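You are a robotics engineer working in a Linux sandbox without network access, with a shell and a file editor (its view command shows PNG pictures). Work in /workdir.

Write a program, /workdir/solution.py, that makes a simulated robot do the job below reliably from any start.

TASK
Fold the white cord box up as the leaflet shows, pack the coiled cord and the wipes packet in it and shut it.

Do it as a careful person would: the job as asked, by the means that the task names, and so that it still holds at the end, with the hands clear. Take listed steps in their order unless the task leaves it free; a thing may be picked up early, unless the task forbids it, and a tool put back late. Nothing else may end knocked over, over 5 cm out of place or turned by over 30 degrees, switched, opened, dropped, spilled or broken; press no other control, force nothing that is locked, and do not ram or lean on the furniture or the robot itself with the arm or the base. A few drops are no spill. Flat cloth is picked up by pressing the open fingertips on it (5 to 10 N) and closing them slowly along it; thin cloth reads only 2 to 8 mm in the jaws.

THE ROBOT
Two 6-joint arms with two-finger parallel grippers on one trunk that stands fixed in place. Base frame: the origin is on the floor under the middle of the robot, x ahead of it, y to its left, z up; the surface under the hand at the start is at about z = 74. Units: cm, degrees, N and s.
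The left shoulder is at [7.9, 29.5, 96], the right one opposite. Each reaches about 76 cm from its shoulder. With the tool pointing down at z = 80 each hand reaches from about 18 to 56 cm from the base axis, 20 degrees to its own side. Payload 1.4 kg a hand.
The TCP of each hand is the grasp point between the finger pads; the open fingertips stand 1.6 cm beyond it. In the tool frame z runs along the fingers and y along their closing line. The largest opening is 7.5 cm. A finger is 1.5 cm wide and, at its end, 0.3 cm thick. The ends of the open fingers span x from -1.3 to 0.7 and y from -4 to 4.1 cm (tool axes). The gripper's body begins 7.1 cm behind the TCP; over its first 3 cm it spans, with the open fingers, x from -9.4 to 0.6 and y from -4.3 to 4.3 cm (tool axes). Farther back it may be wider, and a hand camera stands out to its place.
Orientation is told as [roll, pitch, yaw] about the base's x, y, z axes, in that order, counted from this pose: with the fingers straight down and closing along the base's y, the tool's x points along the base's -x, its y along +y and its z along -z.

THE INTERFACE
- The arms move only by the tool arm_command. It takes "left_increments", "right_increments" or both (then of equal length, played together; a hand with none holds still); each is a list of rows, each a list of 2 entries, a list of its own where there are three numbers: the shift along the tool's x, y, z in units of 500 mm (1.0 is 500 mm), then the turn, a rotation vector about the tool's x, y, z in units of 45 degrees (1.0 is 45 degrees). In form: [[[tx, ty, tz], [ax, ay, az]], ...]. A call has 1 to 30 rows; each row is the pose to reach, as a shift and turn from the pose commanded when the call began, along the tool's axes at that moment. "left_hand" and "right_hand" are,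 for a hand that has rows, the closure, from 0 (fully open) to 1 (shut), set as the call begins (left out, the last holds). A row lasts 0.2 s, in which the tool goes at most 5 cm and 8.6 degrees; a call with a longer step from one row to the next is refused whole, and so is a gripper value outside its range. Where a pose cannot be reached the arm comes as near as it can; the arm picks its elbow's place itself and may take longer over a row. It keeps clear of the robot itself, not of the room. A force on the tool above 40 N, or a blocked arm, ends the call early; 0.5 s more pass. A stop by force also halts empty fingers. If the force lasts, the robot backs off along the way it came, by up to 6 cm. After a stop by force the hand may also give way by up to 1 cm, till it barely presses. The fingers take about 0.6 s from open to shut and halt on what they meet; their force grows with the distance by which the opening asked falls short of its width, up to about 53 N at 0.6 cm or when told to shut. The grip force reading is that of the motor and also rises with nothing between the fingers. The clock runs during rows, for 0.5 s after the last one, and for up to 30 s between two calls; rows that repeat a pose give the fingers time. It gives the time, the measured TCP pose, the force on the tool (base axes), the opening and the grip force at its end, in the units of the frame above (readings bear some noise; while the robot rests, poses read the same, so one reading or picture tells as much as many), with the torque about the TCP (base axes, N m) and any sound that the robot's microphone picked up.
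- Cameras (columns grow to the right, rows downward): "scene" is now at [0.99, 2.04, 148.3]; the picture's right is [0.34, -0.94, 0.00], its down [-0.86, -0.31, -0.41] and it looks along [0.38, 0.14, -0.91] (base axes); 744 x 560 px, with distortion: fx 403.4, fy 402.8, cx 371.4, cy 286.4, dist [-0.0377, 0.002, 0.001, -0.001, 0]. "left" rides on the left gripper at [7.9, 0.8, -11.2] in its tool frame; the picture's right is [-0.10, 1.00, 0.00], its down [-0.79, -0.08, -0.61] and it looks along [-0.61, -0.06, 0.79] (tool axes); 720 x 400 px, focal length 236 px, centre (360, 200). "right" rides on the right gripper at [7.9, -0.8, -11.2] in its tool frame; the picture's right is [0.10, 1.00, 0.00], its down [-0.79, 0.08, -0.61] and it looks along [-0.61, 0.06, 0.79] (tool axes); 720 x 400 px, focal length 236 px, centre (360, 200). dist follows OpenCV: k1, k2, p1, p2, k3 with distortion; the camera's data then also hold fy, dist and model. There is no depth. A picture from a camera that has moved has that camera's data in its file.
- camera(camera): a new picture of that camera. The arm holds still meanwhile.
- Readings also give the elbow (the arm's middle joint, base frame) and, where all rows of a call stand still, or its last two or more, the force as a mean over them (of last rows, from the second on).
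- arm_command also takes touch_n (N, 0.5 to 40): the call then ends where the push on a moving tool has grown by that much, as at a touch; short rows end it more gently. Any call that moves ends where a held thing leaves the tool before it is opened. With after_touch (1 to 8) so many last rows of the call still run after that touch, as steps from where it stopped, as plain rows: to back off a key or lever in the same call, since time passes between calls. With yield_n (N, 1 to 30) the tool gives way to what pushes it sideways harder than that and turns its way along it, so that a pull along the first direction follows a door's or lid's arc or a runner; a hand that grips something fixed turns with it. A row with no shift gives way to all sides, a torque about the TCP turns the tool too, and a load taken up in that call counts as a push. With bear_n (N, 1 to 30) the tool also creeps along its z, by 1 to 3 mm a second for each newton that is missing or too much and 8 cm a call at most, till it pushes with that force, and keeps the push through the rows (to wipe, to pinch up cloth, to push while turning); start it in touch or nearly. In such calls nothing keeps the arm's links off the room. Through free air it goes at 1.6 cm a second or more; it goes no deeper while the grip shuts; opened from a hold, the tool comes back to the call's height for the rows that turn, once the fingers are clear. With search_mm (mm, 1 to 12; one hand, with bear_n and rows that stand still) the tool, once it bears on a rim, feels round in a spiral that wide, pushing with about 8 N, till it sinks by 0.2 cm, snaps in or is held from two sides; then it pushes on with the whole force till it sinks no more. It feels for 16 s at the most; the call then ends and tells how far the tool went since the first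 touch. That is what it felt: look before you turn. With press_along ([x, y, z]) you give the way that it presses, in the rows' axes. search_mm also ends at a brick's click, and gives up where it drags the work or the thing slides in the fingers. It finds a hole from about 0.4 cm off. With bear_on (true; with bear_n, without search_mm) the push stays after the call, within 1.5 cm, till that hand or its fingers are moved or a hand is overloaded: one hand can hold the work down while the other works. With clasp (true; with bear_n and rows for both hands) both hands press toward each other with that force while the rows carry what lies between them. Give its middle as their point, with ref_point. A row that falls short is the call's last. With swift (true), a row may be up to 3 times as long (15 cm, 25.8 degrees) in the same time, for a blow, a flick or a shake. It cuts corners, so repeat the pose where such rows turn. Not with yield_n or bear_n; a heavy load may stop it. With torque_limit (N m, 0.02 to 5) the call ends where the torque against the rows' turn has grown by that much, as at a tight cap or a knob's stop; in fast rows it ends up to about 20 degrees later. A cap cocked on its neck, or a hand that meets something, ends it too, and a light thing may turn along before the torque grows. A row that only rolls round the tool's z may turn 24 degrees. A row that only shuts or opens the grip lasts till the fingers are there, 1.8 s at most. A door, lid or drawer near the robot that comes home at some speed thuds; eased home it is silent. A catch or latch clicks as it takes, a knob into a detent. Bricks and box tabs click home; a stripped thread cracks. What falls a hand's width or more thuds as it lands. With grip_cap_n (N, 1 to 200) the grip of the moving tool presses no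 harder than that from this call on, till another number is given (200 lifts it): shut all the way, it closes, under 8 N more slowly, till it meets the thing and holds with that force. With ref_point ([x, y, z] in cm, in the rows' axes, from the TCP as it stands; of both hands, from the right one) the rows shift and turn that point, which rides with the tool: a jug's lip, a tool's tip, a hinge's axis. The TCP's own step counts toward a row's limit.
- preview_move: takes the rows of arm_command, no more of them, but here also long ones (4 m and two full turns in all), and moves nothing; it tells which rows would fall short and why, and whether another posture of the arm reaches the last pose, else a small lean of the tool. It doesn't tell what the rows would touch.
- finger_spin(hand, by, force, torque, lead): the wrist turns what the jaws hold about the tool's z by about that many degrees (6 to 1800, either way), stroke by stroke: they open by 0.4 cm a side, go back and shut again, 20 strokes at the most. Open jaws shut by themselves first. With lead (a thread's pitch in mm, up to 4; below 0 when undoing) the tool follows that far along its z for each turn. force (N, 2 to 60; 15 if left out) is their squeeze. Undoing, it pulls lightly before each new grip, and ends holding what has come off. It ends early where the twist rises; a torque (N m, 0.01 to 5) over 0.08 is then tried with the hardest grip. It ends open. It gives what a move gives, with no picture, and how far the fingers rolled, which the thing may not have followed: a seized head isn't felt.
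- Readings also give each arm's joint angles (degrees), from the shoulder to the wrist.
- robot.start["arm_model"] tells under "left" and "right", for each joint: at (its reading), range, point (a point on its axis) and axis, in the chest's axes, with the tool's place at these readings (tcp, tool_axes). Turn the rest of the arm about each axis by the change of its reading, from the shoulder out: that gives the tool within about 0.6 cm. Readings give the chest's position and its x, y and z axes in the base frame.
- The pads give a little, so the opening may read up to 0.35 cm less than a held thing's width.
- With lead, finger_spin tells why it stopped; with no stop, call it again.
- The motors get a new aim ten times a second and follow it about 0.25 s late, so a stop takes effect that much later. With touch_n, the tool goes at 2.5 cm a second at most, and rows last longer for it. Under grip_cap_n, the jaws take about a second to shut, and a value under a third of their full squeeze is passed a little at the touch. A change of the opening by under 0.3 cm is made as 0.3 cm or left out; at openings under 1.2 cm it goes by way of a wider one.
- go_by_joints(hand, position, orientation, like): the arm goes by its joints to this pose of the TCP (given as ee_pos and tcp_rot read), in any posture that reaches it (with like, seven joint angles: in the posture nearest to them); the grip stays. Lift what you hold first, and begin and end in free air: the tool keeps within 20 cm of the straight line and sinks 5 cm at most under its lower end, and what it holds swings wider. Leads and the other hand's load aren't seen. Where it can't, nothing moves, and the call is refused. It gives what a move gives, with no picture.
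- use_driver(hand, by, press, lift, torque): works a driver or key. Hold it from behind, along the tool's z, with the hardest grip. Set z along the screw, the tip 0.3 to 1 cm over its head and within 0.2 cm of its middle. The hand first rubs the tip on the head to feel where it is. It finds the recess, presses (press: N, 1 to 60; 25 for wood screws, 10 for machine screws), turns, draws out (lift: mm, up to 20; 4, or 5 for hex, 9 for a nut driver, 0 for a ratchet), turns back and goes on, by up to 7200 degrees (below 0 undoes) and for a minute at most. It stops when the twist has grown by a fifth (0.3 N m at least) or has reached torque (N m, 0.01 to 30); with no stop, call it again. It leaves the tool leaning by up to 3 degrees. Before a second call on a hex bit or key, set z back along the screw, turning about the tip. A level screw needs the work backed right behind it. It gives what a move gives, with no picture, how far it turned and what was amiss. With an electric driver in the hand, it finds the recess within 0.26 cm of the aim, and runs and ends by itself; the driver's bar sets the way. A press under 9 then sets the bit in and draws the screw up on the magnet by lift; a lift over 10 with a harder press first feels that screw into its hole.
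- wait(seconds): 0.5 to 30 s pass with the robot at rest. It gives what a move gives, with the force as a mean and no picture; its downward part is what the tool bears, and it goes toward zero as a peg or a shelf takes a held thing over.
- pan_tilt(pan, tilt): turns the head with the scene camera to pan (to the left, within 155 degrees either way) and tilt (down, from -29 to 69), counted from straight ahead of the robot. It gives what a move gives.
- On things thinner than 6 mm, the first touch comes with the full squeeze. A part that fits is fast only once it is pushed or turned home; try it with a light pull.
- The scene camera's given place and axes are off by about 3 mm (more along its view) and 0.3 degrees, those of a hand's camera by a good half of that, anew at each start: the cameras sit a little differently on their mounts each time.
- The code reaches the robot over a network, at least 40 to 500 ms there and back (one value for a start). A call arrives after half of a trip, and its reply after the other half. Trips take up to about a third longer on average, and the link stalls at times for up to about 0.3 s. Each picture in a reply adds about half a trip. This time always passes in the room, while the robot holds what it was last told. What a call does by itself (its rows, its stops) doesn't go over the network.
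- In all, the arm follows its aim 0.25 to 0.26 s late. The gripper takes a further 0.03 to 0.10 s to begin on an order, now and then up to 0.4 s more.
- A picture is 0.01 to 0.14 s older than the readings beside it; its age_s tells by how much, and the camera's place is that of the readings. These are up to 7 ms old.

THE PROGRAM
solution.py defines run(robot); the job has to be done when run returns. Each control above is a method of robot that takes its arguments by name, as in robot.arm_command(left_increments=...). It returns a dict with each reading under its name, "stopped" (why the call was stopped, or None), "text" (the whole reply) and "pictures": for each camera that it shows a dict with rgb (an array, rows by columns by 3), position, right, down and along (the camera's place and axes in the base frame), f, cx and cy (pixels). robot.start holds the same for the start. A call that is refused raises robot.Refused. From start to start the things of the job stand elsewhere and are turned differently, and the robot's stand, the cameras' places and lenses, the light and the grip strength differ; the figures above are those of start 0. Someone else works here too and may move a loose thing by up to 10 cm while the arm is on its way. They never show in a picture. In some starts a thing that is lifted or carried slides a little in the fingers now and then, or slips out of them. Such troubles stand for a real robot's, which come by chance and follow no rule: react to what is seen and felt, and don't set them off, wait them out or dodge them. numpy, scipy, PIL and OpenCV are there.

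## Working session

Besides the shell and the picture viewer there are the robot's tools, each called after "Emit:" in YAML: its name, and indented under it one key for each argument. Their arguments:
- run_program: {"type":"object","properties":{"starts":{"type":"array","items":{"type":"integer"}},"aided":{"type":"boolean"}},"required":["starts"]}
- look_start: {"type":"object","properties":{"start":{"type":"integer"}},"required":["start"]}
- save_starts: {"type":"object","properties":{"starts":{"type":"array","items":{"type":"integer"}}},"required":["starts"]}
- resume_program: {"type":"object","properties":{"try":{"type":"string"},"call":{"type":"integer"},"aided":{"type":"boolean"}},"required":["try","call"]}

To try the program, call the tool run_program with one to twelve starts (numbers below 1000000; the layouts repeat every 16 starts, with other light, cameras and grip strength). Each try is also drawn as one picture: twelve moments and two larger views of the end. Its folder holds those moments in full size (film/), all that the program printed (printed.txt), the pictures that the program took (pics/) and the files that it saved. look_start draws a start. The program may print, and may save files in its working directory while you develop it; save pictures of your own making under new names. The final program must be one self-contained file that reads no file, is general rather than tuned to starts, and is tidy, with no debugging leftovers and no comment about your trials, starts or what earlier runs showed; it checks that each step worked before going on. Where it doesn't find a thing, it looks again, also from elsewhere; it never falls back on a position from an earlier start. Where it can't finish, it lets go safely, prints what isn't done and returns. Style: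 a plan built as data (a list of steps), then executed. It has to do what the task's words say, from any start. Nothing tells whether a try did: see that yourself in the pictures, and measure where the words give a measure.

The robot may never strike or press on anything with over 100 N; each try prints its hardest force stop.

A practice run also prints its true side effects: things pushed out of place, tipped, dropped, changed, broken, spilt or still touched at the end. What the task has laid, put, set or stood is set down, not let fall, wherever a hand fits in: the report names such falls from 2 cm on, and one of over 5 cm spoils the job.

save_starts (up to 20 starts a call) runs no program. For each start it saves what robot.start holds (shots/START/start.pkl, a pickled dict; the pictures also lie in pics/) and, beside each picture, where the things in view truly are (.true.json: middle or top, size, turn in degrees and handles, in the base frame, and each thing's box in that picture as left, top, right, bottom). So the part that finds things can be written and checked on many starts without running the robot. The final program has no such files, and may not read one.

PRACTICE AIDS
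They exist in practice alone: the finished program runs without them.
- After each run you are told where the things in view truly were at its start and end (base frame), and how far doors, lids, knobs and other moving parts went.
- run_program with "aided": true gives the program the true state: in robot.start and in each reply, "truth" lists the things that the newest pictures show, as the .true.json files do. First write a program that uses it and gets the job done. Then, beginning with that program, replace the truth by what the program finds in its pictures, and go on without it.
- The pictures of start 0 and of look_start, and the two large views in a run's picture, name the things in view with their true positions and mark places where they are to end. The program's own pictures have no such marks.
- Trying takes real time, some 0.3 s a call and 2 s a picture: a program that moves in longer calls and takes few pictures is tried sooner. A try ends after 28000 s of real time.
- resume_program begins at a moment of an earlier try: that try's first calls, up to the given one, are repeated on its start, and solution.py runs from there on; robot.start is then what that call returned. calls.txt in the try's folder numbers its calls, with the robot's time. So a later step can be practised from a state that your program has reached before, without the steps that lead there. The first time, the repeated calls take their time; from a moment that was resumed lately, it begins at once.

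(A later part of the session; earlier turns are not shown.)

```bash
cd /workdir && cat src/a_geom.py src/c_card.py src/e_rig.py
```

```text
"""Fold the cord box as its leaflet shows, pack the cord and the wipes, and shut it."""
import re
from itertools import chain, product, takewhile

import cv2
import numpy as np
from scipy.ndimage import map_coordinates
from scipy.optimize import least_squares
from scipy.spatial import ConvexHull
from scipy.spatial.transform import Rotation

HANDS = ("left", "right")
SIGN = {"left": 1, "right": -1}
TABLE_Z = 74.0
TIP = 1.65                                  # fingertips beyond the TCP, cm
DOWN = np.diag([-1.0, 1.0, -1.0])           # tool axes with the fingers straight down


class Failure(Exception):
    """A step could not be done."""


# ---------------------------------------------------------------- poses (4 x 4, cm)

def turn(axis, degrees):
    """Rotation matrix about an axis."""
    x, y, z = np.asarray(axis, float) / np.linalg.norm(axis)
    k = np.array([[0, -z, y], [z, 0, -x], [-y, x, 0]])
    a = np.radians(degrees)
    return np.eye(3) + np.sin(a) * k + (1 - np.cos(a)) * k @ k


def from_rotvec(degrees):
    size = np.linalg.norm(degrees)
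    return turn(degrees, size) if size > 1e-9 else np.eye(3)


def to_rotvec(matrix):
    return np.degrees(cv2.Rodrigues(np.ascontiguousarray(matrix))[0].ravel()) if np.trace(matrix) < 2.99 \
        else np.degrees([matrix[2, 1] - matrix[1, 2], matrix[0, 2] - matrix[2, 0], matrix[1, 0] - matrix[0, 1]]) / 2


def pose(position=(0, 0, 0), rotation=None):
    out = np.eye(4)
    out[:3, 3] = position
    if rotation is not None:
        out[:3, :3] = rotation
    return out


def small_pose(x):
    """Pose from a rotation vector (degrees) and a shift."""
    return pose(x[3:6], from_rotvec(x[:3]))


def flat_pose(x, y, yaw, z=0.0):
    return pose((x, y, z), turn((0, 0, 1), yaw))


def up(height):
    return pose((0, 0, height))


def heading(a):
    """Degrees by which a pose's first axis is turned about the vertical."""
    return np.degrees(np.arctan2(a[1, 0], a[0, 0]))


def hinge_pose(point, axis, degrees):
    rotation = turn(axis, degrees)
    return pose(point - rotation @ point, rotation)


def inverse(a):
    return pose(-a[:3, :3].T @ a[:3, 3], a[:3, :3].T)


def apply(a, points):
    return np.asarray(points, float) @ a[:3, :3].T + a[:3, 3]


def rpy(roll, pitch, yaw):
    return Rotation.from_euler("xyz", [roll, pitch, yaw], degrees=True).as_matrix() @ DOWN


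def close_to(a, b, distance, degrees):
    gap = inverse(a) @ b
    return np.linalg.norm(gap[:2, 3]) < distance and abs(heading(gap)) < degrees


def between(a, b, step, swing):
    """Poses from a (left out) to b, at most step cm and swing degrees apart."""
    spin = to_rotvec(a[:3, :3].T @ b[:3, :3])
    shift = b[:3, 3] - a[:3, 3]
    n = max(1, int(np.ceil(max(np.linalg.norm(shift) / step, np.linalg.norm(spin) / swing) - 1e-6)))
    return [pose(a[:3, 3] + shift * i / n, a[:3, :3] @ from_rotvec(spin * i / n)) for i in range(1, n + 1)]


# ---------------------------------------------------------------- the card
# Box frame: origin on the table under the middle of the floor panel; u toward the lid, v to the left, w up.

CARD = 0.3


def mirrored(half):
    return half + [(u, -v) for u, v in reversed(half)]


def make_panels():
    """name: (parent, hinge point, hinge axis, outline while flat)"""
    panels = {
        "floor": (None, (0, 0), (1, 0), mirrored([(6.23, 8.42), (-6.27, 8.42)])),
        "front wall": ("floor", (-6.27, 0), (0, 1), mirrored([(-6.27, 8.55), (-11.0, 8.55)])),
        "wall top": ("front wall", (-11.0, 0), (0, 1), mirrored([(-11.0, 8.15), (-11.68, 8.15)])),
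        "inner wall": ("wall top", (-11.68, 0), (0, 1), mirrored(
            [(-11.68, 8.15), (-16.13, 7.9), (-16.13, 6.25), (-16.43, 6.1), (-16.43, 3.1), (-16.13, 2.95)])),
        "back wall": ("floor", (6.23, 0), (0, -1), mirrored([(10.92, 8.42), (6.23, 8.42)])),
        "lid": ("back wall", (10.92, 0), (0, -1), mirrored([(22.5, 7.95), (10.92, 7.95)])),
        "lid flap": ("lid", (22.5, 0), (0, -1), mirrored([(26.55, 6.33), (22.5, 7.53)])),
    }
    for side, s in SIGN.items():
        def outline(points):
            return [(u, s * v) for u, v in points][::s]
        panels[side + " side"] = ("floor", (0, s * 8.42), (s, 0), outline(
            [(5.9, 8.42), (5.9, 13.12), (-5.92, 13.12), (-5.92, 8.42)]))
        panels[side + " front ear"] = (side + " side", (-5.92, 0), (0, 1), outline(
            [(-5.92, 8.7), (-5.92, 12.96), (-9.75, 12.96), (-11.85, 11.92), (-11.85, 8.7)]))
        panels[side + " back ear"] = (side + " side", (5.9, 0), (0, -1), outline(
            [(11.54, 8.7), (11.54, 11.93), (9.45, 12.96), (5.9, 12.96), (5.9, 8.7)]))
        panels[side + " lid wing"] = ("lid", (0, s * 7.95), (s, 0), outline(
            [(22.0, 7.95), (20.52, 11.9), (16.15, 11.9), (14.3, 11.05), (12.55, 9.75), (11.85, 8.7), (11.65, 7.95)]))
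    return panels


PANELS = make_panels()


def panel_poses(angles):
    """Where each panel is in the box frame at these fold angles (degrees; left out: flat)."""
    poses = {}
    for name, (parent, point, axis, _) in PANELS.items():
        poses[name] = np.eye(4) if parent is None else \
            poses[parent] @ hinge_pose(np.array([*point, CARD / 2]), (*axis, 0), angles.get(name, 0.0))
    return poses


def panel_rims(spacing=0.45):
    """For each panel, points along its outline, their outward normals, and which of them lie on a cut edge."""
    outlines = {name: np.array(panel[3], np.float32) for name, panel in PANELS.items()}
    rims = {}
    for name, outline in outlines.items():
        rows = []
        for a, b in zip(outline, np.roll(outline, -1, axis=0)):
            length = float(np.linalg.norm(b - a))
            along = (b - a) / length
            normal = np.array([along[1], -along[0]])
            for s in np.arange(0.3, length - 0.25, spacing):
                beyond = tuple(float(x) for x in a + along * s + 0.1 * normal)
                cut = all(cv2.pointPolygonTest(other, beyond, False) < 0 for other in outlines.values())
                rows.append([*(a + along * s), 0, *normal, 0, cut])
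        rows = np.array(rows, float)
        rims[name] = rows[:, :3], rows[:, 3:6], rows[:, 6] > 0
    return rims


RIMS = panel_rims()
HULLS = {name: ConvexHull(panel[3]).equations for name, panel in PANELS.items()}


def panel_corners(box, angles):
    """Each panel's corners in the room."""
    return [apply(box @ place, [(u, v, CARD / 2) for u, v in PANELS[name][3]]) for name, place in panel_poses(angles).items()]


def crossings(poses, eye, points):
    """For each panel, where the rays from the eye through the points meet it (1: at the point; inf: nowhere)."""
    out = {}
    for name, place in poses.items():
        start, ends = apply(inverse(place), eye), apply(inverse(place), points)
        share = (CARD / 2 - start[2]) / (ends[:, 2] - start[2] + 1e-9)
        hits = start[:2] + (ends[:, :2] - start[:2]) * share[:, None]
        inside = (hits @ HULLS[name][:, :2].T + HULLS[name][:, 2] < 0.05).all(axis=1)
        out[name] = np.where(inside & (share > 0), share, np.inf)
    return out


class Outline:
    """The edges that an eye sees from white card to the mat, or to the dark cut edge of a panel that stands before it."""

    def __init__(self, box, angles, eye, names=PANELS):
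        poses, eye = panel_poses(angles), apply(inverse(box), eye)
        self.parts, ridges = {}, []
        for name in names:
            (points, normals, cut), local_eye = RIMS[name], apply(inverse(poses[name]), eye)
            face = CARD * (local_eye[2] > CARD / 2)
            sight = local_eye - points
            sight /= np.linalg.norm(sight, axis=1)[:, None]
            within = apply(poses[name], points - 0.2 * normals + (0, 0, face))
            hidden = np.min([share for other, share in crossings(poses, eye, within).items() if other != name], axis=0) < 1
            beside = points + (0, 0, face) + normals * (0.35 / np.maximum(np.abs(sight[:, 2]), 0.04))[:, None]
            behind = np.min(list(crossings(poses, eye, apply(poses[name], beside)).values()), axis=0)
            ridge = np.isfinite(behind) & (behind > 1.02) & cut & ((sight * normals).sum(axis=1) > 0.6)
            keep = ~hidden & (ridge | np.isinf(behind) & (np.abs(sight[:, 2]) > 0.2))
            points = points + np.outer(np.where(ridge, CARD - face, face), (0, 0, 1))
            dark = np.where(ridge[:, None], (0, 0, 2 * face / CARD - 1), normals)
            self.parts[name] = np.array([(points + 0.05 * shift)[keep] for shift in (0, np.cross(normals, (0, 0, 1)), dark)])
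            ridges.append(ridge[keep])
        self.ridge = np.concatenate(ridges)

    def points(self, box, angles):
        """In the room: the edge points, a second point along the edge for each, and a third on its dark side."""
        poses = panel_poses(angles)
        return np.concatenate([apply(box @ poses[name], part) for name, part in self.parts.items()], axis=1)


# ---------------------------------------------------------------- both arms and the cameras

def finger_pose(tip, rotation, offset=(0, 0, 0)):
    """Tool pose that puts the fingertips' middle (plus an offset in tool axes) at a point."""
    return pose(np.asarray(tip, float) - rotation @ (np.array([0, 0, TIP]) + offset), rotation)


class Spot:
    """A pose of the real fingers, and the force that they exert there."""

    def __init__(self, tool, push=(0, 0, 0)):
        self.pose = tool
        self.push = np.asarray(push, float)


class Rig:
    """Moves the real fingers to poses in the room, and takes pictures."""

    def __init__(self, robot):
        self.robot = robot
        self.arms = {side: Arm(side, robot.start) for side in HANDS}
        self.target = {side: arm.true_pose() for side, arm in self.arms.items()}
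        self.head = None
        self.camera_lift = 0.0
        self.clicks = 0
        self.carrying = False               # whether it matters when a held thing leaves the jaws

    def take(self, reply):
        for arm in self.arms.values():
            arm.read(reply)
        return self.listen(reply)

    def listen(self, reply):
        self.clicks += sum(line.count("click") for line in re.findall(r"heard.*", reply["text"]))
        return reply

    def wait(self, seconds):
        self.take(self.robot.wait(seconds=seconds))

    def start_over(self):
        """Aim from where the hands are, with no push."""
        for side, arm in self.arms.items():
            arm.aim, arm.lead, arm.push = arm.q.copy(), np.zeros(6), np.zeros(3)
            self.target[side] = arm.true_pose()

    def send(self, commands, grips=None, **options):
        """Play lists of nominal poses, one list a hand."""
        count = max(len(rows) for rows in commands.values())
        rows = {side: poses + poses[-1:] * (count - len(poses)) for side, poses in commands.items()}
        last = {side: self.arms[side].command for side in rows}
        fine = {side: [] for side in rows}
        for i in range(count):
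            parts = {side: between(last[side], rows[side][i], 4.8, 8.2) for side in rows}
            for side, part in parts.items():
                fine[side] += part + part[-1:] * (max(map(len, parts.values())) - len(part))
                last[side] = rows[side][i]
        while any(fine.values()):
            call = dict(options)
            for side, poses in fine.items():
                rows = [inverse(self.arms[side].command) @ row for row in poses[:30]]
                call[side + "_increments"] = [[(row[:3, 3] / 50).tolist(), (to_rotvec(row[:3, :3]) / 45).tolist()] for row in rows]
                if grips and side in grips:
                    call[side + "_hand"] = float(np.clip(1 - grips[side] / 7.5, 0, 1))
            reply = self.take(self.robot.arm_command(**call))
            for side, poses in fine.items():
                self.arms[side].command = poses[:30][-1]
            stopped = reply["stopped"] or next(iter(re.findall(r".*out of reach.*", reply["text"])), None)
            if not stopped:
                fine = {side: poses[30:] for side, poses in fine.items()}
                continue
            fine = {side: fine.get(side, [self.arms[side].command]) for side in (HANDS if reply["stopped"] else fine)}
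            for side in fine:
                self.arms[side].command = self.arms[side].reading
            if "left the tool" not in stopped or self.carrying:
                raise Failure("a move was cut short: " + stopped)
            row = int(re.search(r"row (\d+)", stopped).group(1))
            return self.send({side: poses[row - 1:] or poses[-1:] for side, poses in fine.items()}, grips, **options)

    def move(self, ways, grips=None, step=2.5, swing=6.0, rest=0, **options):
        """Take each hand through its list of spots. grips: opening in cm, set as the move begins."""
        commands = {}
        for side, way in ways.items():
            arm, last = self.arms[side], self.target[side]
            path, pushes = [], [arm.push]
            for spot in way:
                part = between(last, spot.pose, step, swing)
                part += part[-1:] * (int(np.linalg.norm(spot.push - pushes[-1]) / 3) + 1 - len(part))
                path += part
                pushes += list(np.linspace(pushes[-1], spot.push, len(part) + 1)[1:])
                last = spot.pose
            commands[side] = arm.commands(path, pushes[1:])
            commands[side] += commands[side][-1:] * rest
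            self.target[side] = last
        self.send(commands, grips, **options)

    def grip(self, side, opening, **options):
        """Open or shut the fingers, and wait till they have come to rest. Gives the opening reached."""
        arm = self.arms[side]
        for attempt in range(6):
            before = arm.width
            self.send({side: [arm.command] * 3}, {side: opening}, **options)
            if abs(arm.width - opening) < 0.35 or attempt and abs(arm.width - before) < 0.05:
                break
        return arm.width

    def settle(self, *sides, within=0.2):
        """In free air, nudge the joints till the fingertips are at their target."""
        for _ in range(5):
            off = [side for side in sides if np.linalg.norm(self.tip_error(side)) > within]
            if not off:
                break
            self.send({side: [self.arms[side].correct()] * 2 for side in off})

    def press_to(self, side, tool, opening, limit, within=0.2):
        """Take the fingertips to a pose against the card's spring, pushing as hard as it takes, up to a limit."""
        arm = self.arms[side]
        self.move({side: [Spot(tool, arm.push)]}, {side: opening}, step=0.5)
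        for _ in range(4):
            if np.linalg.norm(self.tip_error(side)) < within:
                break
            self.send({side: [arm.adapt(limit)] * 2})

    def tip_error(self, side):
        return apply(self.arms[side].true_pose(), (0, 0, TIP)) - apply(self.target[side], (0, 0, TIP))

    def scene_view(self, head):
        if head != self.head:
            self.take(self.robot.pan_tilt(pan=head[0], tilt=head[1]))
            self.wait(0.5)
            self.head = head
        view = View(self.listen(self.robot.camera(camera="scene"))["pictures"]["scene"])
        view.pose = up(self.camera_lift) @ view.pose
        return view

    def hand_view(self, side):
        self.wait(0.5)
        arm, view = self.arms[side], View(self.listen(self.robot.camera(camera=side))["pictures"][side])
        view.pose = arm.seen_pose(arm.q, arm.play, arm.error) @ inverse(arm.reading) @ view.pose
        return view

    def sight(self, side, box, angles):
        """Learn where a hand really is from its picture of the card. Tells if the picture served."""
        arm, view = self.arms[side], self.hand_view(side)
        guess = arm.seen_pose(arm.q, arm.play, arm.error)
        mount, outline = inverse(guess) @ view.pose, Outline(box, angles, view.pose[:3, 3])
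        points = outline.points(box, angles)
        points = points[:, view.inside(view.project(points[0])) & ~outline.ridge]
        ridge = np.zeros(points.shape[1], bool)

        def fit(start):
            def draw(x):
                return view.project(points, start @ small_pose(x) @ mount)
            x, covariance = fit_edges(view, draw, ridge, np.array([4, 4, 4, 1, 1, 1.0]), (30, 20, 10, 5, 3, 2, 2))
            return *support(view, draw(x), ridge), start @ small_pose(x), covariance
        if len(ridge) < 60:
            return False
        starts = product((0, -4, 4), (0, -4, 4), *[(0,)] * 4) if len(arm.sightings) < 2 else [np.zeros(6)]
        borne, belied, seen, covariance = max((fit(guess @ small_pose(start)) for start in starts), key=lambda f: f[0] - f[1])
        if borne < max(50, 8 * belied, 0.4 * len(ridge)):
            return False
        covariance = 4 * covariance + np.diag([0.12, 0.12, 0.12, 0.05, 0.05, 0.05]) ** 2
        arm.sightings.append((arm.q, arm.play, seen, np.linalg.cholesky(np.linalg.inv(covariance)).T))
        arm.learn()
        return True
```

```bash
cd /workdir && cat src/f_job.py; cat sl.sh rl.sh lg.sh; cat /tmp/exp1.py | head -60; ls runs | tail -20
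```

```text
# ---------------------------------------------------------------- moving about the box
# Spots are written for the left hand, in a frame at the box whose first axis points away from the robot;
# for the right hand they are mirrored.

OTHER = {"left": "right", "right": "left"}
ASIDE = {side: pose((30, 35 * SIGN[side], 100), DOWN) for side in HANDS}
HEAD_TURNS = ((3, 60), (20, 65), (-14, 65))
FAR_CORNER = (-0.6, -0.17, 0)               # of the shut fingertips, in tool axes
NO_PUSH = (0, 0, 0)
ELBOW_BENT = 40                             # degrees; a straighter arm is hard to steer


def lean(roll=0, pitch=0, yaw=0):
    """Fingers down, then yawed, pitched (below 0: pointing ahead) and rolled (below 0: pointing inward)."""
    return turn((1, 0, 0), roll) @ turn((0, 1, 0), pitch) @ turn((0, 0, 1), yaw) @ DOWN


def mirror(side):
    return np.diag([1.0, SIGN[side], 1.0, 1.0])


def back(distance):
    """In tool axes, a step back along the fingers."""
    return pose((0, 0, -distance))


def polar(radius, degrees):
    return radius * np.array([np.cos(np.radians(degrees)), np.sin(np.radians(degrees))])


def steps(first, last, spacing):
    return np.linspace(first, last, int(np.ceil(abs(last - first) / spacing)) + 1)


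def expect(condition, otherwise):
    if not condition:
        raise Failure(otherwise)


class Hands:
    """Keeps track of the box, and moves the hands about it."""

    def __init__(self, robot):
        self.rig = Rig(robot)
        self.box = None
        self.angles = {}                    # of the folds made so far
        self.guesses = []                   # other angles that the step in hand may have left
        self.view = None

    def locate(self):
        """Find the box near where it was, else anywhere, else with the head turned."""
        for head in HEAD_TURNS:
            self.view = view = self.rig.scene_view(head)
            shapes = [{**self.angles, **guess} for guess in [{}] + self.guesses]
            if self.box is None:
                found = search_box(view, {}, (38, 5), range(-180, 180, 6))
            else:
                yaws = heading(self.box) + np.arange(-90, 91, 6)
                found = (best_of(track_box(view, self.box, shape) for shape in shapes)
                         or best_of(search_box(view, shape, self.box[:2, 3], yaws) for shape in shapes))
            if found:
                _, self.box, self.angles = found
                return
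        raise Failure("the box is not to be seen")

    def measure(self, name):
        """The angle of a fold in the last picture."""
        self.angles[name] = scan_fold(self.view, self.box, self.angles, name)
        return self.angles[name]

    def confirm(self, name, low, high):
        """With the hands aside, see that a fold rests between two angles."""
        self.aside()
        self.locate()
        angle = self.angles.get(name, 0)
        expect(low <= angle <= high or low <= self.measure(name) <= high, "the %s rests at %.0f degrees" % (name, angle))

    @property
    def frame(self):
        return self.box @ flat_pose(0, 0, -90 if "left back ear" in self.angles and heading(self.box) > 45 else 0)

    def spot(self, side, tip, rotation, push=NO_PUSH, offset=(0, 0, 0)):
        frame = self.frame @ mirror(side)
        return Spot(frame @ finger_pose(tip, rotation, offset) @ mirror(side), frame[:3, :3] @ push)

    def grip_at(self, side, tip, rotation):
        """The same, as a tool pose in the box frame."""
        return inverse(self.box) @ self.spot(side, tip, rotation).pose

    def go(self, side, *way, **options):
        """way: (tip, rotation[, push[, offset]]) for each spot."""
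        self.rig.move({side: [self.spot(side, *spot) for spot in way]}, **options)

    def follow(self, side, tools, **options):
        self.rig.move({side: [Spot(tool) for tool in tools]}, **options)

    def reachable(self, side, *tools):
        arm = self.rig.arms[side]
        return all(miss < 0.1 and q[2] > ELBOW_BENT for q, miss in (arm.joints_for(tool, arm.aim) for tool in tools))

    def leant(self, side, tool, most):
        """The pose, leant about the fingertips toward the shoulder as far as it takes to reach it; or None."""
        tip = apply(tool, (0, 0, TIP))
        axis = np.cross(tip - self.rig.arms[side].points[0], (0, 0, 1))
        tools = (hinge_pose(tip, axis, angle) @ tool for angle in np.arange(0, most + 1, 2))
        return next((tool for tool in tools if self.reachable(side, tool)), None)

    def within_reach(self, side, tool):
        leant = self.leant(side, tool, 40)
        expect(leant is not None, "the %s arm cannot reach %s" % (side, np.round(tool[:3, 3])))
        return leant

    def first_reachable(self, side, angles, tools):
        """The first of these angles for which the hand can reach all of tools(angle)."""
        angle = next((angle for angle in angles if self.reachable(side, *tools(angle))), None)
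        expect(angle is not None, "the %s arm cannot follow the fold" % side)
        return angle

    def ease(self, side):
        if self.rig.arms[side].push.any():
            self.follow(side, [self.rig.target[side]])

    def rise(self, side, height=8):
        """Stop pushing and go straight up till the fingertips are this high over the table."""
        self.ease(side)
        missing = TABLE_Z + height - apply(self.rig.target[side], (0, 0, TIP))[2]
        if missing > 0.2:
            self.follow(side, [self.within_reach(side, up(missing) @ self.rig.target[side])], step=1.5)

    def withdraw(self, side, distance):
        """Stop pushing and draw the fingers back along themselves."""
        self.ease(side)
        self.follow(side, [self.within_reach(side, self.rig.target[side] @ back(distance))], step=1.5)

    def aside(self, *sides):
        """Take these hands, or both, out of the way and out of the picture."""
        sides = [side for side in sides or HANDS if not np.allclose(self.rig.target[side], ASIDE[side])]
        for side in sides:
            self.rise(side)
        if sides:
            self.rig.move({side: [Spot(ASIDE[side])] for side in sides}, step=4, swing=8)

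    def approach(self, ways, opening):
        """Go by poses in the box frame, one list a hand, and see that the box has not been moved meanwhile."""
        self.rig.move({side: [Spot(self.within_reach(side, self.box @ tool)) for tool in way] for side, way in ways.items()},
                      {side: opening for side in ways}, step=4, swing=8)
        before = self.box
        self.locate()
        expect(close_to(before, self.box, 1.5, 5), "the box has been moved")

    def hold(self, side, u, v, rotation, force, inward=0):
        """Press the card to the table with the shut fingertips, and see where the box is then."""
        self.approach({side: [up(7.7) @ self.grip_at(side, (u, v, 0.3), rotation)]}, 0)
        self.hold_at_once(side, u, v, rotation, force, inward)

    def hold_at_once(self, side, u, v, rotation, force, inward=0):
        """The same without a look beforehand, for a box that lies aslant on the other hand's fingertips."""
        spot = self.spot(side, (u, v, 0.3), rotation, (0, -inward, -force))
        tool = self.within_reach(side, spot.pose)
        self.rise(side)
        self.follow(side, [self.within_reach(side, up(height) @ tool) for height in (7.7, 1.7)], grips={side: 0})
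        self.rig.move({side: [Spot(up(-0.1) @ tool), Spot(tool, (0, 0, -force)), Spot(tool, spot.push)]}, step=0.5)
        self.locate()

    def take_wall(self, side, grip, opening, force):
        """Come down on a standing wall and pinch it. grip: the tool's pose in the box frame."""
        self.approach({side: [up(6) @ grip]}, opening)
        self.follow(side, [self.box @ grip])
        self.rig.settle(side)
        self.rig.grip(side, 0, grip_cap_n=force)
        self.check_pinch(side, "wall")

    def check_pinch(self, side, name):
        expect(0.08 < self.rig.arms[side].width < 1.5, "the %s is not between the fingers" % name)
W=150 bash lg.sh $1 $2 $3 's/ C(.*//; s/[LR][bsf][0-9]* //g; s/F[0-9]* //; s/T[0-9]* //; s/I[0-9]* //; s/ p(/p(/; s/ e(/e(/; s/^\([0-9]*\) [a-z_:>0-9]* /\1/; s/ 74.1 / /'
W=150 bash lg.sh $1 $2 $3 's/ C(.*//; s/Lb[0-9]* //; s/Rb[0-9]* //; s/ | [0-9.]* -*[0-9.]* 7.*//; s/ p(/p(/; s/ e(/e(/; s/^\([0-9]*\) [a-z_:>0-9]* /\1/'
# lg.sh run from to
awk -v a=$2 -v b=$3 '{n=($1=="STOP"||$1=="SOUND")?$2:$1; if(n~/^[0-9]+$/)c=n+0; if(c>=a&&c<=b)print}' runs/$1/log.txt | sed "s/roll_front_wall/roll/; s/ t0//g; ${4:-s/ C(.*//}" | cut -c1-${W:-190}

def adopt(job):
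    r=job.rig;r.take.__func__ if 0 else None
    for a in r.arms.values():
        a.read(r.robot.start);a.read(r.robot.start);a.command=a.reading
    r.start_over()
def exp(job,first):
    r=job.rig;adopt(job);a=r.arms['right']
    def g(o,cap=200,n=5):
        rep=r.take(r.robot.arm_command(right_increments=[[[0,0,0],[0,0,0]]]*n,right_hand=1-o/7.5,grip_cap_n=cap))
        log('G',o,cap,'w',a.width,'f',rep['right_grasp_force'],told()[-60:])
    for k,o in enumerate((0.95,0.9,0.85,0.8,0.6)):
        g(1.25);g(1.6);g(2.0);g(0,2,10);g(0,4,10);g(1.6);g(o)
    g(2.0);g(0,2,10)
054_start4
055_start4
056_start4
057_start4
058_start4
059_start0
059_start1
059_start6
059_start9
060_start0
061_start0
062_start4
063_start4
064_start0
064_start1
064_start10
064_start14
064_start6
064_start9
065_start10
```

```bash
cd /workdir && ls runs/065_start10 runs/064_start0 | head -60; cat runs/065_start10/printed.txt | head; bash sl.sh 064_start9 539 640 | head -120
```

```text
runs/064_start0:
calls.txt
ck_01.pkl
ck_02.pkl
ck_03.pkl
ck_04.pkl
ck_05.pkl
ck_06.pkl
ck_07.pkl
ck_08.pkl
ck_09.pkl
ck_10.pkl
ck_11.pkl
ck_119.pkl
ck_12.pkl
ck_13.pkl
ck_14.pkl
ck_15.pkl
ck_16.pkl
ck_17.pkl
ck_18.pkl
ck_19.pkl
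film
film.png
log.txt
pics
printed.txt
solution.py

runs/065_start10:
calls.txt
film
film.png
log.txt
printed.txt
solution.py
calls 333 Ls89 Rs89 Lf90 Rf90 Lb91 Rb87 F90 T77 I102 | 33.0 -0.3 74.2 y88.6 t0 C(47.7 39.4 74.8 y-105 t0) W(53.2 -27.4 74.8 y0 t0) None
539 LOC 32.1 2.7 y89.6 B42 D1 Lw89 Rw89 P55 || B42 Lw90 Rw89 P54 | 32.2 3.0 y89.1
==== end 18 True B42 Lw90 Rw89 P54 | 32.2 3.0 y89.1
==== step 19 shut the lid call 539 t 1649
540 LOC 32.1 2.7 y89.6 B42 D0 Lw89 Rw89 P55 || B42 Lw90 Rw89 P54 | 32.2 3.0 y89.1
541 r(-5.0 8.2 7.8)e(-1.5 1.2 -1.2)p(0 0 0) w0.00 | B42 Lw90 Rw89 P54 | 32.2 3.0 y89.6
542 LOC 32.1 2.7 y89.6 B42 D0 Lw89 Rw89 P55 || F89 T82 I97 B42 Lw90 Rw89 P54 | 32.2 3.0 y89.6
543 r(-4.0 6.1 5.8)e(-0.5 0.2 -0.2)p(0 0 0) w0.00 | B42 Lw90 Rw89 P54 | 32.2 3.0 y89.6
544 r(-3.5 5.8 6.0)e(-0.0 -0.0 0.0)p(0 0 0) w0.00 | B42 Lw90 Rw89 P54 | 32.2 3.0 y89.6
545 r(-3.6 5.7 5.1)e(-0.1 -0.1 0.0)p(0 0 -8) w0.00 | B42 Lw90 Rw89 P54 | 32.2 3.0 y89.6
546 LOC 32.1 2.7 y89.5 B42 D1 Lw89 Rw89 P55 || F89 T82 I97 B42 Lw90 Rw89 P54 | 32.2 3.0 y89.6
547 l(-0.4 20.5 12.3)e(-0.4 0.2 -0.0)p(0 0 0) w5.47 | B42 Lw90 Rw89 P54 | 32.2 3.0 y89.6
548 l(0.2 16.5 14.8)e(0.2 -0.1 0.1)p(0 0 0) w5.47 | B58 D2 Lw90 Rw89 P54 | 32.2 3.0 y89.4
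549 l(-0.3 16.6 14.8)e(-0.3 0.0 0.1)p(-0 0 -0) w5.47 | B57 D2 Lw90 Rw89 P54 | 32.2 3.0 y89.4
550 l(-0.0 16.8 14.4)e(-0.0 0.2 -0.3)p(0 0 0) w5.47 | B57 D2 Lw90 Rw89 P54 | 32.2 3.0 y89.4
551 l(0.0 16.5 14.9)e(0.0 -0.1 0.2)p(0 -1 0) w5.47 | B57 D2 Lw90 Rw89 P54 | 32.2 3.0 y89.4
552 l(-0.0 13.6 16.3)e(-0.0 -0.2 0.3)p(0 -1 0) w5.47 | B66 D3 Lw90 Rw89 P57 | 32.2 3.0 y89.4
553 l(-0.1 13.8 15.9)e(-0.1 -0.1 -0.0)p(-0 -0 -2) w5.47 | B65 D3 Lw90 Rw89 P65 | 32.2 3.0 y89.4
554 l(-0.0 11.3 16.0)e(-0.0 -0.2 -0.1)p(-0 -0 -2) w5.49 | B70 D6 Lw90 Rw89 P78 | 32.2 3.0 y89.4
555 l(0.0 9.5 15.6)e(0.0 -0.3 0.2)p(-0 -0 -2) w5.49 | B75 D8 Lw90 Rw89 P90 | 32.2 3.0 y89.4
556 l(-0.1 9.6 15.4)e(-0.1 -0.2 -0.0)p(-0 -0 -3) w5.49 | B74 D8 Lw90 Rw89 P96 | 32.2 3.0 y89.4
557 l(0.0 6.0 15.2)e(0.0 -0.1 -0.1)p(-0 -0 -3) w3.39 | B83 D9 Lw90 Rw89 P109 | 32.2 3.0 y89.4
558 l(0.0 2.8 14.4)e(0.0 -0.2 -0.1)p(-0 -0 -3) w3.42 | B90 D13 Lw90 Rw89 P109 | 32.2 3.0 y89.4
559 l(-0.0 0.7 13.2)e(-0.0 -0.2 -0.0)p(-0 -0 -3) w3.47 | B90 D27 Lw90 Rw89 P109 | 32.2 3.0 y89.4
560 l(0.1 1.0 13.3)e(0.1 0.0 0.1)p(-0 0 -3) w3.45 | B90 D26 Lw90 Rw89 P110 | 32.2 3.0 y89.4
561 l(-0.0 -1.0 11.7)e(-0.0 -0.5 -0.1)p(-0 0 -3) w3.78 | B90 D41 Lw90 Rw89 P104 | 32.2 3.0 y89.4
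562 l(-0.0 -0.6 11.7)e(-0.0 -0.0 -0.1)p(0 1 -4) w3.76 | B87 D45 Lw90 Rw89 P106 | 32.2 3.0 y89.4
563 l(-0.0 -2.0 9.6)e(-0.0 -0.4 -0.4)p(0 1 -4) w3.94 | B87 D60 Lw90 Rw89 P102 | 32.2 3.0 y89.4
564 l(0.1 -1.6 9.9)e(0.1 0.0 -0.2)p(0 1 -2) w3.93 | B82 D64 Lw90 Rw89 P100 | 32.2 3.0 y89.4
565 l(0.1 -2.2 9.1)e(0.1 -0.4 0.2)p(0 1 -2) w3.93 | B84 D68 Lw90 Rw89 P93 | 32.2 3.0 y89.4
566 l(0.1 -2.2 8.9)e(0.1 -0.4 0.0)p(0 2 -1) w3.94 | B84 D69 Lw90 Rw89 P94 | 32.2 3.0 y89.4
567 l(0.1 -1.7 8.8)e(0.1 0.1 -0.1)p(0 3 -2) w3.93 | B84 D69 Lw90 Rw89 P107 | 32.2 3.0 y89.4
568 l(0.1 -1.9 8.1)e(0.1 0.0 0.4)p(0 3 -2) w4.36 | B84 D71 Lw90 Rw89 P105 | 32.2 3.0 y89.4
569 l(0.1 -2.0 7.6)e(0.1 -0.1 -0.2)p(0 3 -3) w4.37 | B85 D74 Lw90 Rw89 P105 | 32.2 3.0 y89.4
570 l(0.0 -1.9 7.5)e(0.0 0.0 -0.2)p(-0 3 -3) w4.36 | B85 D75 Lw90 Rw89 P110 | 32.2 3.0 y89.4
571 l(0.1 -2.0 7.6)e(0.1 -0.2 -0.1)p(0 3 -2) w4.36 | B85 D75 Lw90 Rw89 P107 | 32.2 3.0 y89.6
572 l(0.0 -1.9 7.1)e(0.0 -0.1 0.2)p(0 3 -2) w4.78 | B85 D76 Lw90 Rw89 P104 | 32.2 3.0 y89.8
573 l(0.0 -1.9 6.6)e(0.0 -0.2 -0.2)p(-0 3 -4) w4.78 | B86 D79 Lw89 Rw89 P106 | 32.2 3.0 y89.8
574 l(0.1 -1.9 6.6)e(0.1 -0.2 -0.2)p(-0 3 -3) w4.78 | B86 D80 Lw89 Rw89 P106 | 32.2 3.0 y89.8
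575 l(-0.0 -1.7 6.6)e(-0.0 0.1 -0.3)p(-0 4 -2) w4.78 | B86 D80 Lw89 Rw89 P114 | 32.2 3.0 y89.8
576 l(0.0 -1.7 6.8)e(0.0 0.1 -0.0)p(-0 4 -1) w4.77 | B86 D79 Lw89 Rw89 P114 | 32.2 3.0 y89.6
577 l(-0.1 -1.3 6.3)e(-0.1 0.4 0.3)p(-0 4 -1) w5.60 | B86 D78 Lw89 Rw89 P111 | 32.2 3.0 y89.6
578 l(-0.1 -1.3 6.3)e(-0.1 0.4 0.3)p(-0 3 -2) w5.62 | B86 D79 Lw89 Rw89 P111 | 32.2 3.0 y89.6
579 l(-0.2 -1.4 5.9)e(-0.2 0.2 -0.1)p(-0 2 -3) w5.62 | B86 D82 Lw89 Rw89 P110 | 32.2 3.0 y89.6
580 l(-0.1 -1.5 5.9)e(-0.1 0.2 -0.1)p(-0 2 -2) w5.62 | B86 D82 Lw89 Rw89 P110 | 32.2 3.0 y89.6
581 l(-0.1 -1.5 6.0)e(-0.1 0.1 -0.1)p(0 2 -2) w5.62 | B86 D82 Lw89 Rw89 P110 | 32.2 3.0 y89.6
582 l(-0.1 -1.9 6.2)e(-0.1 1.8 0.2)p(0 0 -4) w5.71 | B86 D83 Lw89 Rw88 P105 | 32.2 3.0 y89.6
583 r(-3.5 5.6 5.3)e(-0.1 -0.3 0.2)p(0 0 0) w0.00 | B87 D83 Lw89 Rw88 P104 | 32.2 3.0 y89.6
584 r(-2.8 12.5 9.4)e(0.7 -0.1 0.1)p(0 0 0) w0.00 | B87 D83 Lw89 Rw88 P104 | 32.2 3.0 y89.6
585 l(-0.2 -2.1 6.7)e(-0.2 1.9 1.0)p(0 0 -4) w5.64 | B87 D83 Lw89 Rw88 P93 | 32.2 3.0 y89.6
586 l(-0.2 -2.2 6.8)e(-0.2 1.8 1.1)p(0 0 0) w5.62 | B88 D82 Lw89 Rw88 P94 | 32.2 3.0 y89.6
587 l(0.6 -3.7 11.9)e(0.6 0.3 -0.1)p(0 0 0) w5.56 | B86 D82 Lw89 Rw88 P93 | 32.2 3.0 y89.6
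588 l(-2.3 32.3 24.2)e(0.0 0.0 -0.2)p(0 0 0) w5.56 r(-1.8 37.7 24.4) e(-0.0 0.0 0.1) p(0 0 0) w0.00 | B86 D82 Lw89 P93 | 32.2 3.0 y89.1
593 LOC 32.4 2.0 y89.6 B78 D91 Lw89 Rw89 P86 || T82 B86 D82 Lw89 P93 | 32.2 3.0 y89.1
## Could not shut the lid: the lid stands open.
594 l(-2.6 32.9 24.3)e(0.1 -0.0 -0.1)p(0 0 0) w5.56 r(-2.1 37.0 24.5) e(0.0 -0.1 0.2) p(0 0 0) w0.00 | B86 D82 Lw89 P93 | 32.2 3.0 y89.1
==== end 19 False B86 D82 Lw89 P93 | 32.2 3.0 y89.1
##   at call 594 B86 D82 Lw89 P93 | 32.2 3.0 y89.1
==== step 19 shut the lid call 594 t 1796
597 LOC 32.2 2.0 y89.6 B76 D92 Lw89 Rw89 P90 || T82 B86 D82 Lw89 P93 | 32.2 3.0 y89.1
598 r(-5.0 8.1 7.8)e(-1.5 1.1 -1.2)p(0 0 0) w0.00 | B86 D82 Lw89 Rw88 P93 | 32.2 3.0 y89.6
599 LOC 32.2 2.0 y89.6 B76 D92 Lw89 Rw89 P90 || F89 T82 I97 B86 D82 Lw89 Rw88 P93 | 32.2 3.0 y89.6
600 r(-3.9 6.0 5.9)e(-0.4 0.2 -0.1)p(0 0 0) w0.00 | B86 D82 Lw89 Rw88 P93 | 32.2 3.0 y89.6
601 r(-3.3 5.8 6.0)e(0.2 -0.1 0.0)p(0 0 0) w0.00 | B86 D82 Lw89 Rw88 P93 | 32.2 3.0 y89.6
602 r(-3.4 5.8 6.0)e(0.1 -0.1 0.0)p(0 0 0) w0.00 | B86 D82 Lw89 Rw88 P93 | 32.2 3.0 y89.6
603 r(-3.5 5.9 5.0)e(0.0 0.0 -0.1)p(0 0 -8) w0.00 | B86 D82 Lw89 Rw88 P93 | 32.2 3.0 y89.6
604 LOC 32.3 2.0 y89.6 B77 D91 Lw89 Rw89 P86 || F89 T82 I97 B86 D82 Lw89 Rw88 P93 | 32.2 3.0 y89.6
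605 l(-0.4 10.4 16.3)e(-0.4 0.4 -0.4)p(0 0 0) w5.56 | B86 D82 Lw89 Rw88 P93 | 32.2 3.0 y89.6
606 l(-0.2 16.5 14.7)e(-0.2 -0.1 -0.1)p(0 0 0) w5.56 | B86 D82 Lw89 Rw88 P93 | 32.2 3.0 y89.6
607 l(-0.1 13.7 16.1)e(-0.1 -0.1 0.2)p(0 0 0) w5.56 | B86 D82 Lw89 Rw88 P93 | 32.2 3.0 y89.6
608 l(0.1 13.8 15.6)e(0.1 -0.0 -0.3)p(0 -0 -1) w5.56 | B86 D82 Lw89 Rw88 P93 | 32.2 3.0 y89.6
609 l(-0.0 14.0 16.1)e(-0.0 0.2 0.2)p(0 0 0) w5.56 | B86 D81 Lw89 Rw88 P93 | 32.2 3.0 y89.6
610 l(-0.2 13.7 15.4)e(-0.2 -0.1 -0.5)p(0 -1 -1) w5.56 | B86 D81 Lw89 Rw88 P93 | 32.2 3.0 y89.6
611 l(0.2 13.9 16.4)e(0.2 0.1 0.5)p(0 1 2) w5.56 | B86 D81 Lw89 Rw88 P93 | 32.2 3.0 y89.6
612 l(0.1 11.4 16.2)e(0.1 -0.1 0.1)p(0 1 2) w5.56 | B86 D81 Lw89 Rw88 P93 | 32.2 3.0 y89.6
613 l(0.2 9.7 15.6)e(0.2 -0.1 0.2)p(0 1 2) w5.56 | B86 D81 Lw89 Rw88 P93 | 32.2 3.0 y89.6
614 l(0.3 9.7 15.7)e(0.3 -0.1 0.2)p(0 0 -1) w5.56 | B86 D81 Lw89 Rw88 P93 | 32.2 3.0 y89.6
615 l(-0.3 9.8 15.3)e(-0.3 0.0 -0.2)p(-0 -0 -1) w5.56 | B86 D81 Lw89 Rw88 P93 | 32.2 3.0 y89.6
616 l(0.2 9.9 15.5)e(0.2 0.1 0.0)p(0 1 1) w5.56 | B86 D81 Lw89 Rw88 P93 | 32.2 3.0 y89.4
617 l(0.0 9.7 15.6)e(0.0 -0.0 0.1)p(0 -0 -0) w5.56 | B86 D81 Lw89 Rw88 P93 | 32.2 3.0 y89.4
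618 l(0.2 5.9 15.2)e(0.2 -0.2 -0.2)p(0 -0 -0) w3.37 | B86 D81 Lw89 Rw88 P93 | 32.2 3.0 y89.4
619 l(-0.0 6.3 15.7)e(-0.0 0.1 0.4)p(-0 0 1) w3.37 | B86 D81 Lw89 Rw88 P93 | 32.2 3.0 y89.4
620 l(-0.3 6.2 14.9)e(-0.3 0.0 -0.4)p(-0 -1 -2) w3.37 | B86 D81 Lw89 Rw88 P93 | 32.2 3.0 y89.4
621 l(0.4 6.2 15.6)e(0.4 0.0 0.3)p(0 0 0) w3.37 | B86 D81 Lw89 Rw88 P93 | 32.2 3.0 y89.4
622 l(-0.4 6.1 15.1)e(-0.4 -0.1 -0.3)p(-0 -1 -2) w3.37 | B86 D81 Lw89 Rw88 P93 | 32.2 3.0 y89.4
623 l(-0.3 2.9 14.1)e(-0.3 -0.1 -0.4)p(-0 -1 -2) w3.37 | B86 D81 Lw89 Rw88 P93 | 32.2 3.0 y89.4
624 l(0.2 3.1 14.6)e(0.2 0.1 0.2)p(0 0 1) w3.37 | B86 D81 Lw89 Rw88 P93 | 32.2 3.0 y89.4
625 l(0.1 2.8 14.7)e(0.1 -0.1 0.2)p(-0 -0 -1) w3.37 | B86 D81 Lw89 Rw88 P93 | 32.2 3.0 y89.4
626 l(-0.0 3.0 14.1)e(-0.0 0.1 -0.3)p(-0 -1 -1) w3.37 | B86 D81 Lw89 Rw88 P93 | 32.2 3.0 y89.4
627 l(-0.1 2.9 14.6)e(-0.1 -0.0 0.1)p(-0 -0 -0) w3.37 | B86 D81 Lw89 Rw88 P93 | 32.2 3.0 y89.4
628 l(-0.1 0.8 13.1)e(-0.1 -0.2 -0.2)p(-0 -0 -0) w3.67 | B86 D80 Lw89 Rw88 P93 | 32.2 3.0 y89.4
629 l(0.1 1.2 13.2)e(0.1 0.2 -0.0)p(0 0 0) w3.67 | B86 D80 Lw89 Rw88 P93 | 32.2 3.0 y89.4
630 l(0.1 0.8 13.4)e(0.1 -0.1 0.1)p(0 -0 -0) w3.67 | B86 D80 Lw89 Rw88 P93 | 32.2 3.0 y89.4
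631 l(-0.1 -0.9 11.6)e(-0.1 -0.3 -0.2)p(0 -0 -0) w3.67 | B86 D80 Lw89 Rw88 P93 | 32.2 3.0 y89.4
632 l(0.2 -0.4 11.9)e(0.2 0.1 0.1)p(0 0 1) w3.67 | B86 D80 Lw89 Rw88 P93 | 32.2 3.0 y89.4
633 l(-0.1 -0.6 11.7)e(-0.1 -0.0 -0.1)p(0 -0 -1) w3.67 | B86 D80 Lw89 Rw88 P93 | 32.2 3.0 y89.4
634 l(-0.1 -1.8 9.8)e(-0.1 -0.2 -0.2)p(0 -0 -1) w3.96 | B86 D80 Lw89 Rw88 P93 | 32.2 3.0 y89.4
635 l(0.2 -1.4 9.9)e(0.2 0.2 -0.1)p(0 0 1) w3.96 | B86 D80 Lw89 Rw88 P93 | 32.2 3.0 y89.4
636 l(-0.1 -1.6 9.9)e(-0.1 0.0 -0.1)p(-0 -0 0) w3.96 | B86 D80 Lw89 Rw88 P93 | 32.2 3.0 y89.4
637 l(-0.2 -1.9 8.9)e(-0.2 -0.0 0.0)p(-0 -0 0) w3.96 | B86 D80 Lw89 Rw88 P93 | 32.2 3.0 y89.4
638 l(-0.1 -2.0 8.0)e(-0.1 -0.1 0.3)p(-0 -0 0) w4.38 | B86 D80 Lw89 Rw88 P93 | 32.2 3.0 y89.4
639 l(0.2 -1.9 7.7)e(0.2 -0.0 0.0)p(0 0 -0) w4.38 | B86 D80 Lw89 Rw88 P93 | 32.2 3.0 y89.4
640 l(0.0 -2.1 7.5)e(0.0 -0.2 -0.3)p(-0 0 -1) w4.38 | B86 D80 Lw89 Rw88 P93 | 32.2 3.0 y89.4
```

```bash
cd /workdir && cat src/b_arm.py
```

```text
# ---------------------------------------------------------------- one arm

JOINTS = [0, 1, 3, 4, 5, 6]                 # the readings' joints that really move
FRICTION = np.array([0.40, 1.25, 0.85, 0.70, 0.62, 0.65])   # degrees a joint trails its command
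STIFFNESS = np.array([80.0, 80.0, 80.0, 10.0, 10.0, 10.0])  # N m a radian
TRAIL_BIAS = np.array([0.0, 0.0, -0.2, 0.0, 0.0, 0.0])
# Prior spread of: joint offsets (6), base turn and shift (6), tool turn and shift (6), backlash (6)
ERROR_SPREAD = np.array([2, 3, 3, 3, 3, 3, .7, 1.2, .7, 1.5, 1, 1, 1.5, .5, 2, .25, .25, .25, .25, .05, .05, .1, .1, .15])


class Arm:
    """Kinematics of one arm, and the learned difference between its readings and its true pose."""

    def __init__(self, side, start):
        model = start["arm_model"][side]
        chest = pose(start["chest position"], np.array(start["chest axes"], float).T)
        self.side = side
        self.zero = np.array(model["at"], float)[JOINTS]
        self.limits = np.array(model["range"], float)[JOINTS]
        self.points = apply(chest, np.array(model["point"])[JOINTS])
        self.axes = np.array(model["axis"], float)[JOINTS] @ chest[:3, :3].T
        self.axes /= np.linalg.norm(self.axes, axis=1)[:, None]
        self.home = chest @ pose(model["tcp"], Rotation.from_matrix(np.array(model["tool_axes"]).T).as_matrix())
        self.cross = np.array([[[0, -z, y], [z, 0, -x], [-y, x, 0]] for x, y, z in self.axes])
        self.cross2 = self.cross @ self.cross
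        self.error = np.zeros(len(ERROR_SPREAD))
        self.to_fingers = np.eye(4)         # from the tool as its camera implies it to the real fingers
        self.sightings = []
        self.play = np.zeros(6)             # the side, -1 to 1, from which each joint came
        self.lead = np.zeros(6)             # how far each joint's command is ahead of its aim
        self.push = np.zeros(3)             # the force that the fingertips are to exert
        self.q = None
        self.read(start)
        self.command = self.reading
        self.aim = self.q.copy()

    def read(self, reply):
        self.reading = pose(reply[self.side + "_ee_pos"], rpy(*reply[self.side + "_tcp_rot"]))
        q = self.solve(self.reading, np.array(reply[self.side + "_joint angles"], float)[JOINTS], margin=-9)[0]
        self.moved = np.zeros(6) if self.q is None else q - self.q
        self.play = np.clip(self.play + self.moved / 0.3, -1, 1)
        self.q = q
        self.width = reply[self.side + "_gripper_width"]
        self.force = np.array(reply[self.side + "_ft_force"], float)

    def chain(self, q):
        """The nominal tool pose, and each joint's point and axis."""
        angles = np.radians(q - self.zero)
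        turns = np.eye(3) + np.sin(angles)[:, None, None] * self.cross + (1 - np.cos(angles))[:, None, None] * self.cross2
        rotation, shift, points, axes = np.eye(3), np.zeros(3), [], []
        for point, axis, step in zip(self.points, self.axes, turns):
            points.append(rotation @ point + shift)
            axes.append(rotation @ axis)
            rotation = rotation @ step
            shift = points[-1] - rotation @ point
        return pose(shift, rotation) @ self.home, np.array(points), np.array(axes)

    def solve(self, target, seed, margin=2.5):
        """Joint angles for a nominal pose, and by how much (cm) they miss it."""
        q = np.array(seed, float)
        for _ in range(40):
            tool, points, axes = self.chain(q)
            gap = np.r_[target[:3, 3] - tool[:3, 3], 0.2 * to_rotvec(target[:3, :3] @ tool[:3, :3].T)]
            if np.linalg.norm(gap) < 2e-3:
                break
            jacobian = np.r_[np.radians(np.cross(axes, tool[:3, 3] - points).T), 0.2 * axes.T]
            step = np.linalg.solve(jacobian.T @ jacobian + 1e-4 * np.eye(6), jacobian.T @ gap)
            moved = np.clip(q + step * min(1, 25 / np.abs(step).max()), self.limits[:, 0] + margin, self.limits[:, 1] - margin)
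            if np.abs(moved - q).max() < 1e-3:
                break
            q = moved
        return q, np.linalg.norm(gap)

    def base_error(self, error):
        return pose(self.points[0]) @ small_pose(error[6:12]) @ pose(-self.points[0])

    def seen_pose(self, q, play, error):
        return self.base_error(error) @ self.chain(q + error[:6] - error[18:] * play)[0] @ small_pose(error[12:18])

    def true_pose(self):
        return self.seen_pose(self.q, self.play, self.error) @ self.to_fingers

    def joints_for(self, target, seed):
        """Joint readings at which the real fingers are at the target (backlash aside), and the miss."""
        nominal = inverse(self.base_error(self.error)) @ target @ inverse(small_pose(self.error[12:18]) @ self.to_fingers)
        offset = self.error[:6]
        self.limits += offset[:, None]
        q, miss = self.solve(nominal, seed + offset)
        self.limits -= offset[:, None]
        return q - offset, miss

    def learn(self):
        """Fit the error model to all sightings: (joints, play, seen tool pose, weight matrix)."""
        def misfit(x):
            error = x * ERROR_SPREAD
            rows = [x]
            for q, play, seen, weight in self.sightings:
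                gap = inverse(seen) @ self.seen_pose(q, play, error)
                rows.append(weight @ np.r_[to_rotvec(gap[:3, :3]), gap[:3, 3]])
            return np.concatenate(rows)
        fit = least_squares(misfit, self.error / ERROR_SPREAD, loss="soft_l1", f_scale=2.0, max_nfev=12)
        self.error = fit.x * ERROR_SPREAD

    def commands(self, path, pushes):
        """Nominal poses to command so that the real fingers follow the path and push, soft joints and all."""
        out = []
        for target, self.push in zip(path, pushes):
            q, miss = self.joints_for(target, self.aim)
            if miss > 0.25:
                raise Failure("the %s arm cannot reach %s" % (self.side, np.round(target[:3, 3], 1)))
            self.lead = np.clip(self.lead + (q - self.aim) * FRICTION / 0.15, -FRICTION, FRICTION)
            self.aim = q
            out.append(self.command_now())
        return out

    def give(self):
        """Degrees that each joint gives way for each newton at the fingertips."""
        tool, points, axes = self.chain(self.aim)
        return np.degrees(np.cross(axes, apply(tool, (0, 0, TIP)) - points) / 100 / STIFFNESS[:, None])

    def command_now(self):
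        self.sent = self.aim + self.lead + self.error[18:] * np.clip(self.lead / FRICTION, -1, 1) + self.give() @ self.push
        return self.chain(np.clip(self.sent + TRAIL_BIAS, self.limits[:, 0] + 0.7, self.limits[:, 1] - 0.7))[0]

    def tip_stiffness(self):
        """Force at the fingertips for each cm that they are pushed aside."""
        tool, points, axes = self.chain(self.aim)
        levers = np.cross(axes, apply(tool, (0, 0, TIP)) - points)
        return np.linalg.inv(levers.T @ (levers / STIFFNESS[:, None]) / 100)

    def adapt(self, limit):
        """Tell the load on the fingertips from the joints' friction, and aim anew with it."""
        give, ahead = self.give(), self.sent - self.q
        load = np.clip(give @ self.push, ahead - FRICTION, ahead + FRICTION)
        load = np.where(self.moved * np.sign(self.lead) > 0.1, ahead - np.sign(self.lead) * FRICTION, load)
        push = np.linalg.lstsq(give / FRICTION[:, None], load / FRICTION, rcond=None)[0]
        rest = np.clip(load - give @ push, -FRICTION, FRICTION)
        self.push = np.minimum(push * min(1, limit / (np.linalg.norm(push) + 1e-9)), (limit, limit, 2))
        gap = self.aim + self.error[18:] * self.play - self.q
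        self.lead = np.sign(np.where(np.abs(gap) > 0.06, gap, self.lead)) * FRICTION + 0.9 * rest
        return self.command_now()

    def correct(self):
        """The next command that takes the joints from where they stick to their aim."""
        gap = self.aim + self.error[18:] * self.play - self.q
        for j in range(6):
            if abs(gap[j]) > 0.06:
                same_way = gap[j] * self.lead[j] > 0
                self.lead[j] = self.lead[j] + gap[j] if same_way else np.sign(gap[j]) * FRICTION[j] * 0.95
        self.lead = np.clip(self.lead, -2.5 * FRICTION, 2.5 * FRICTION)
        return self.command_now()
```

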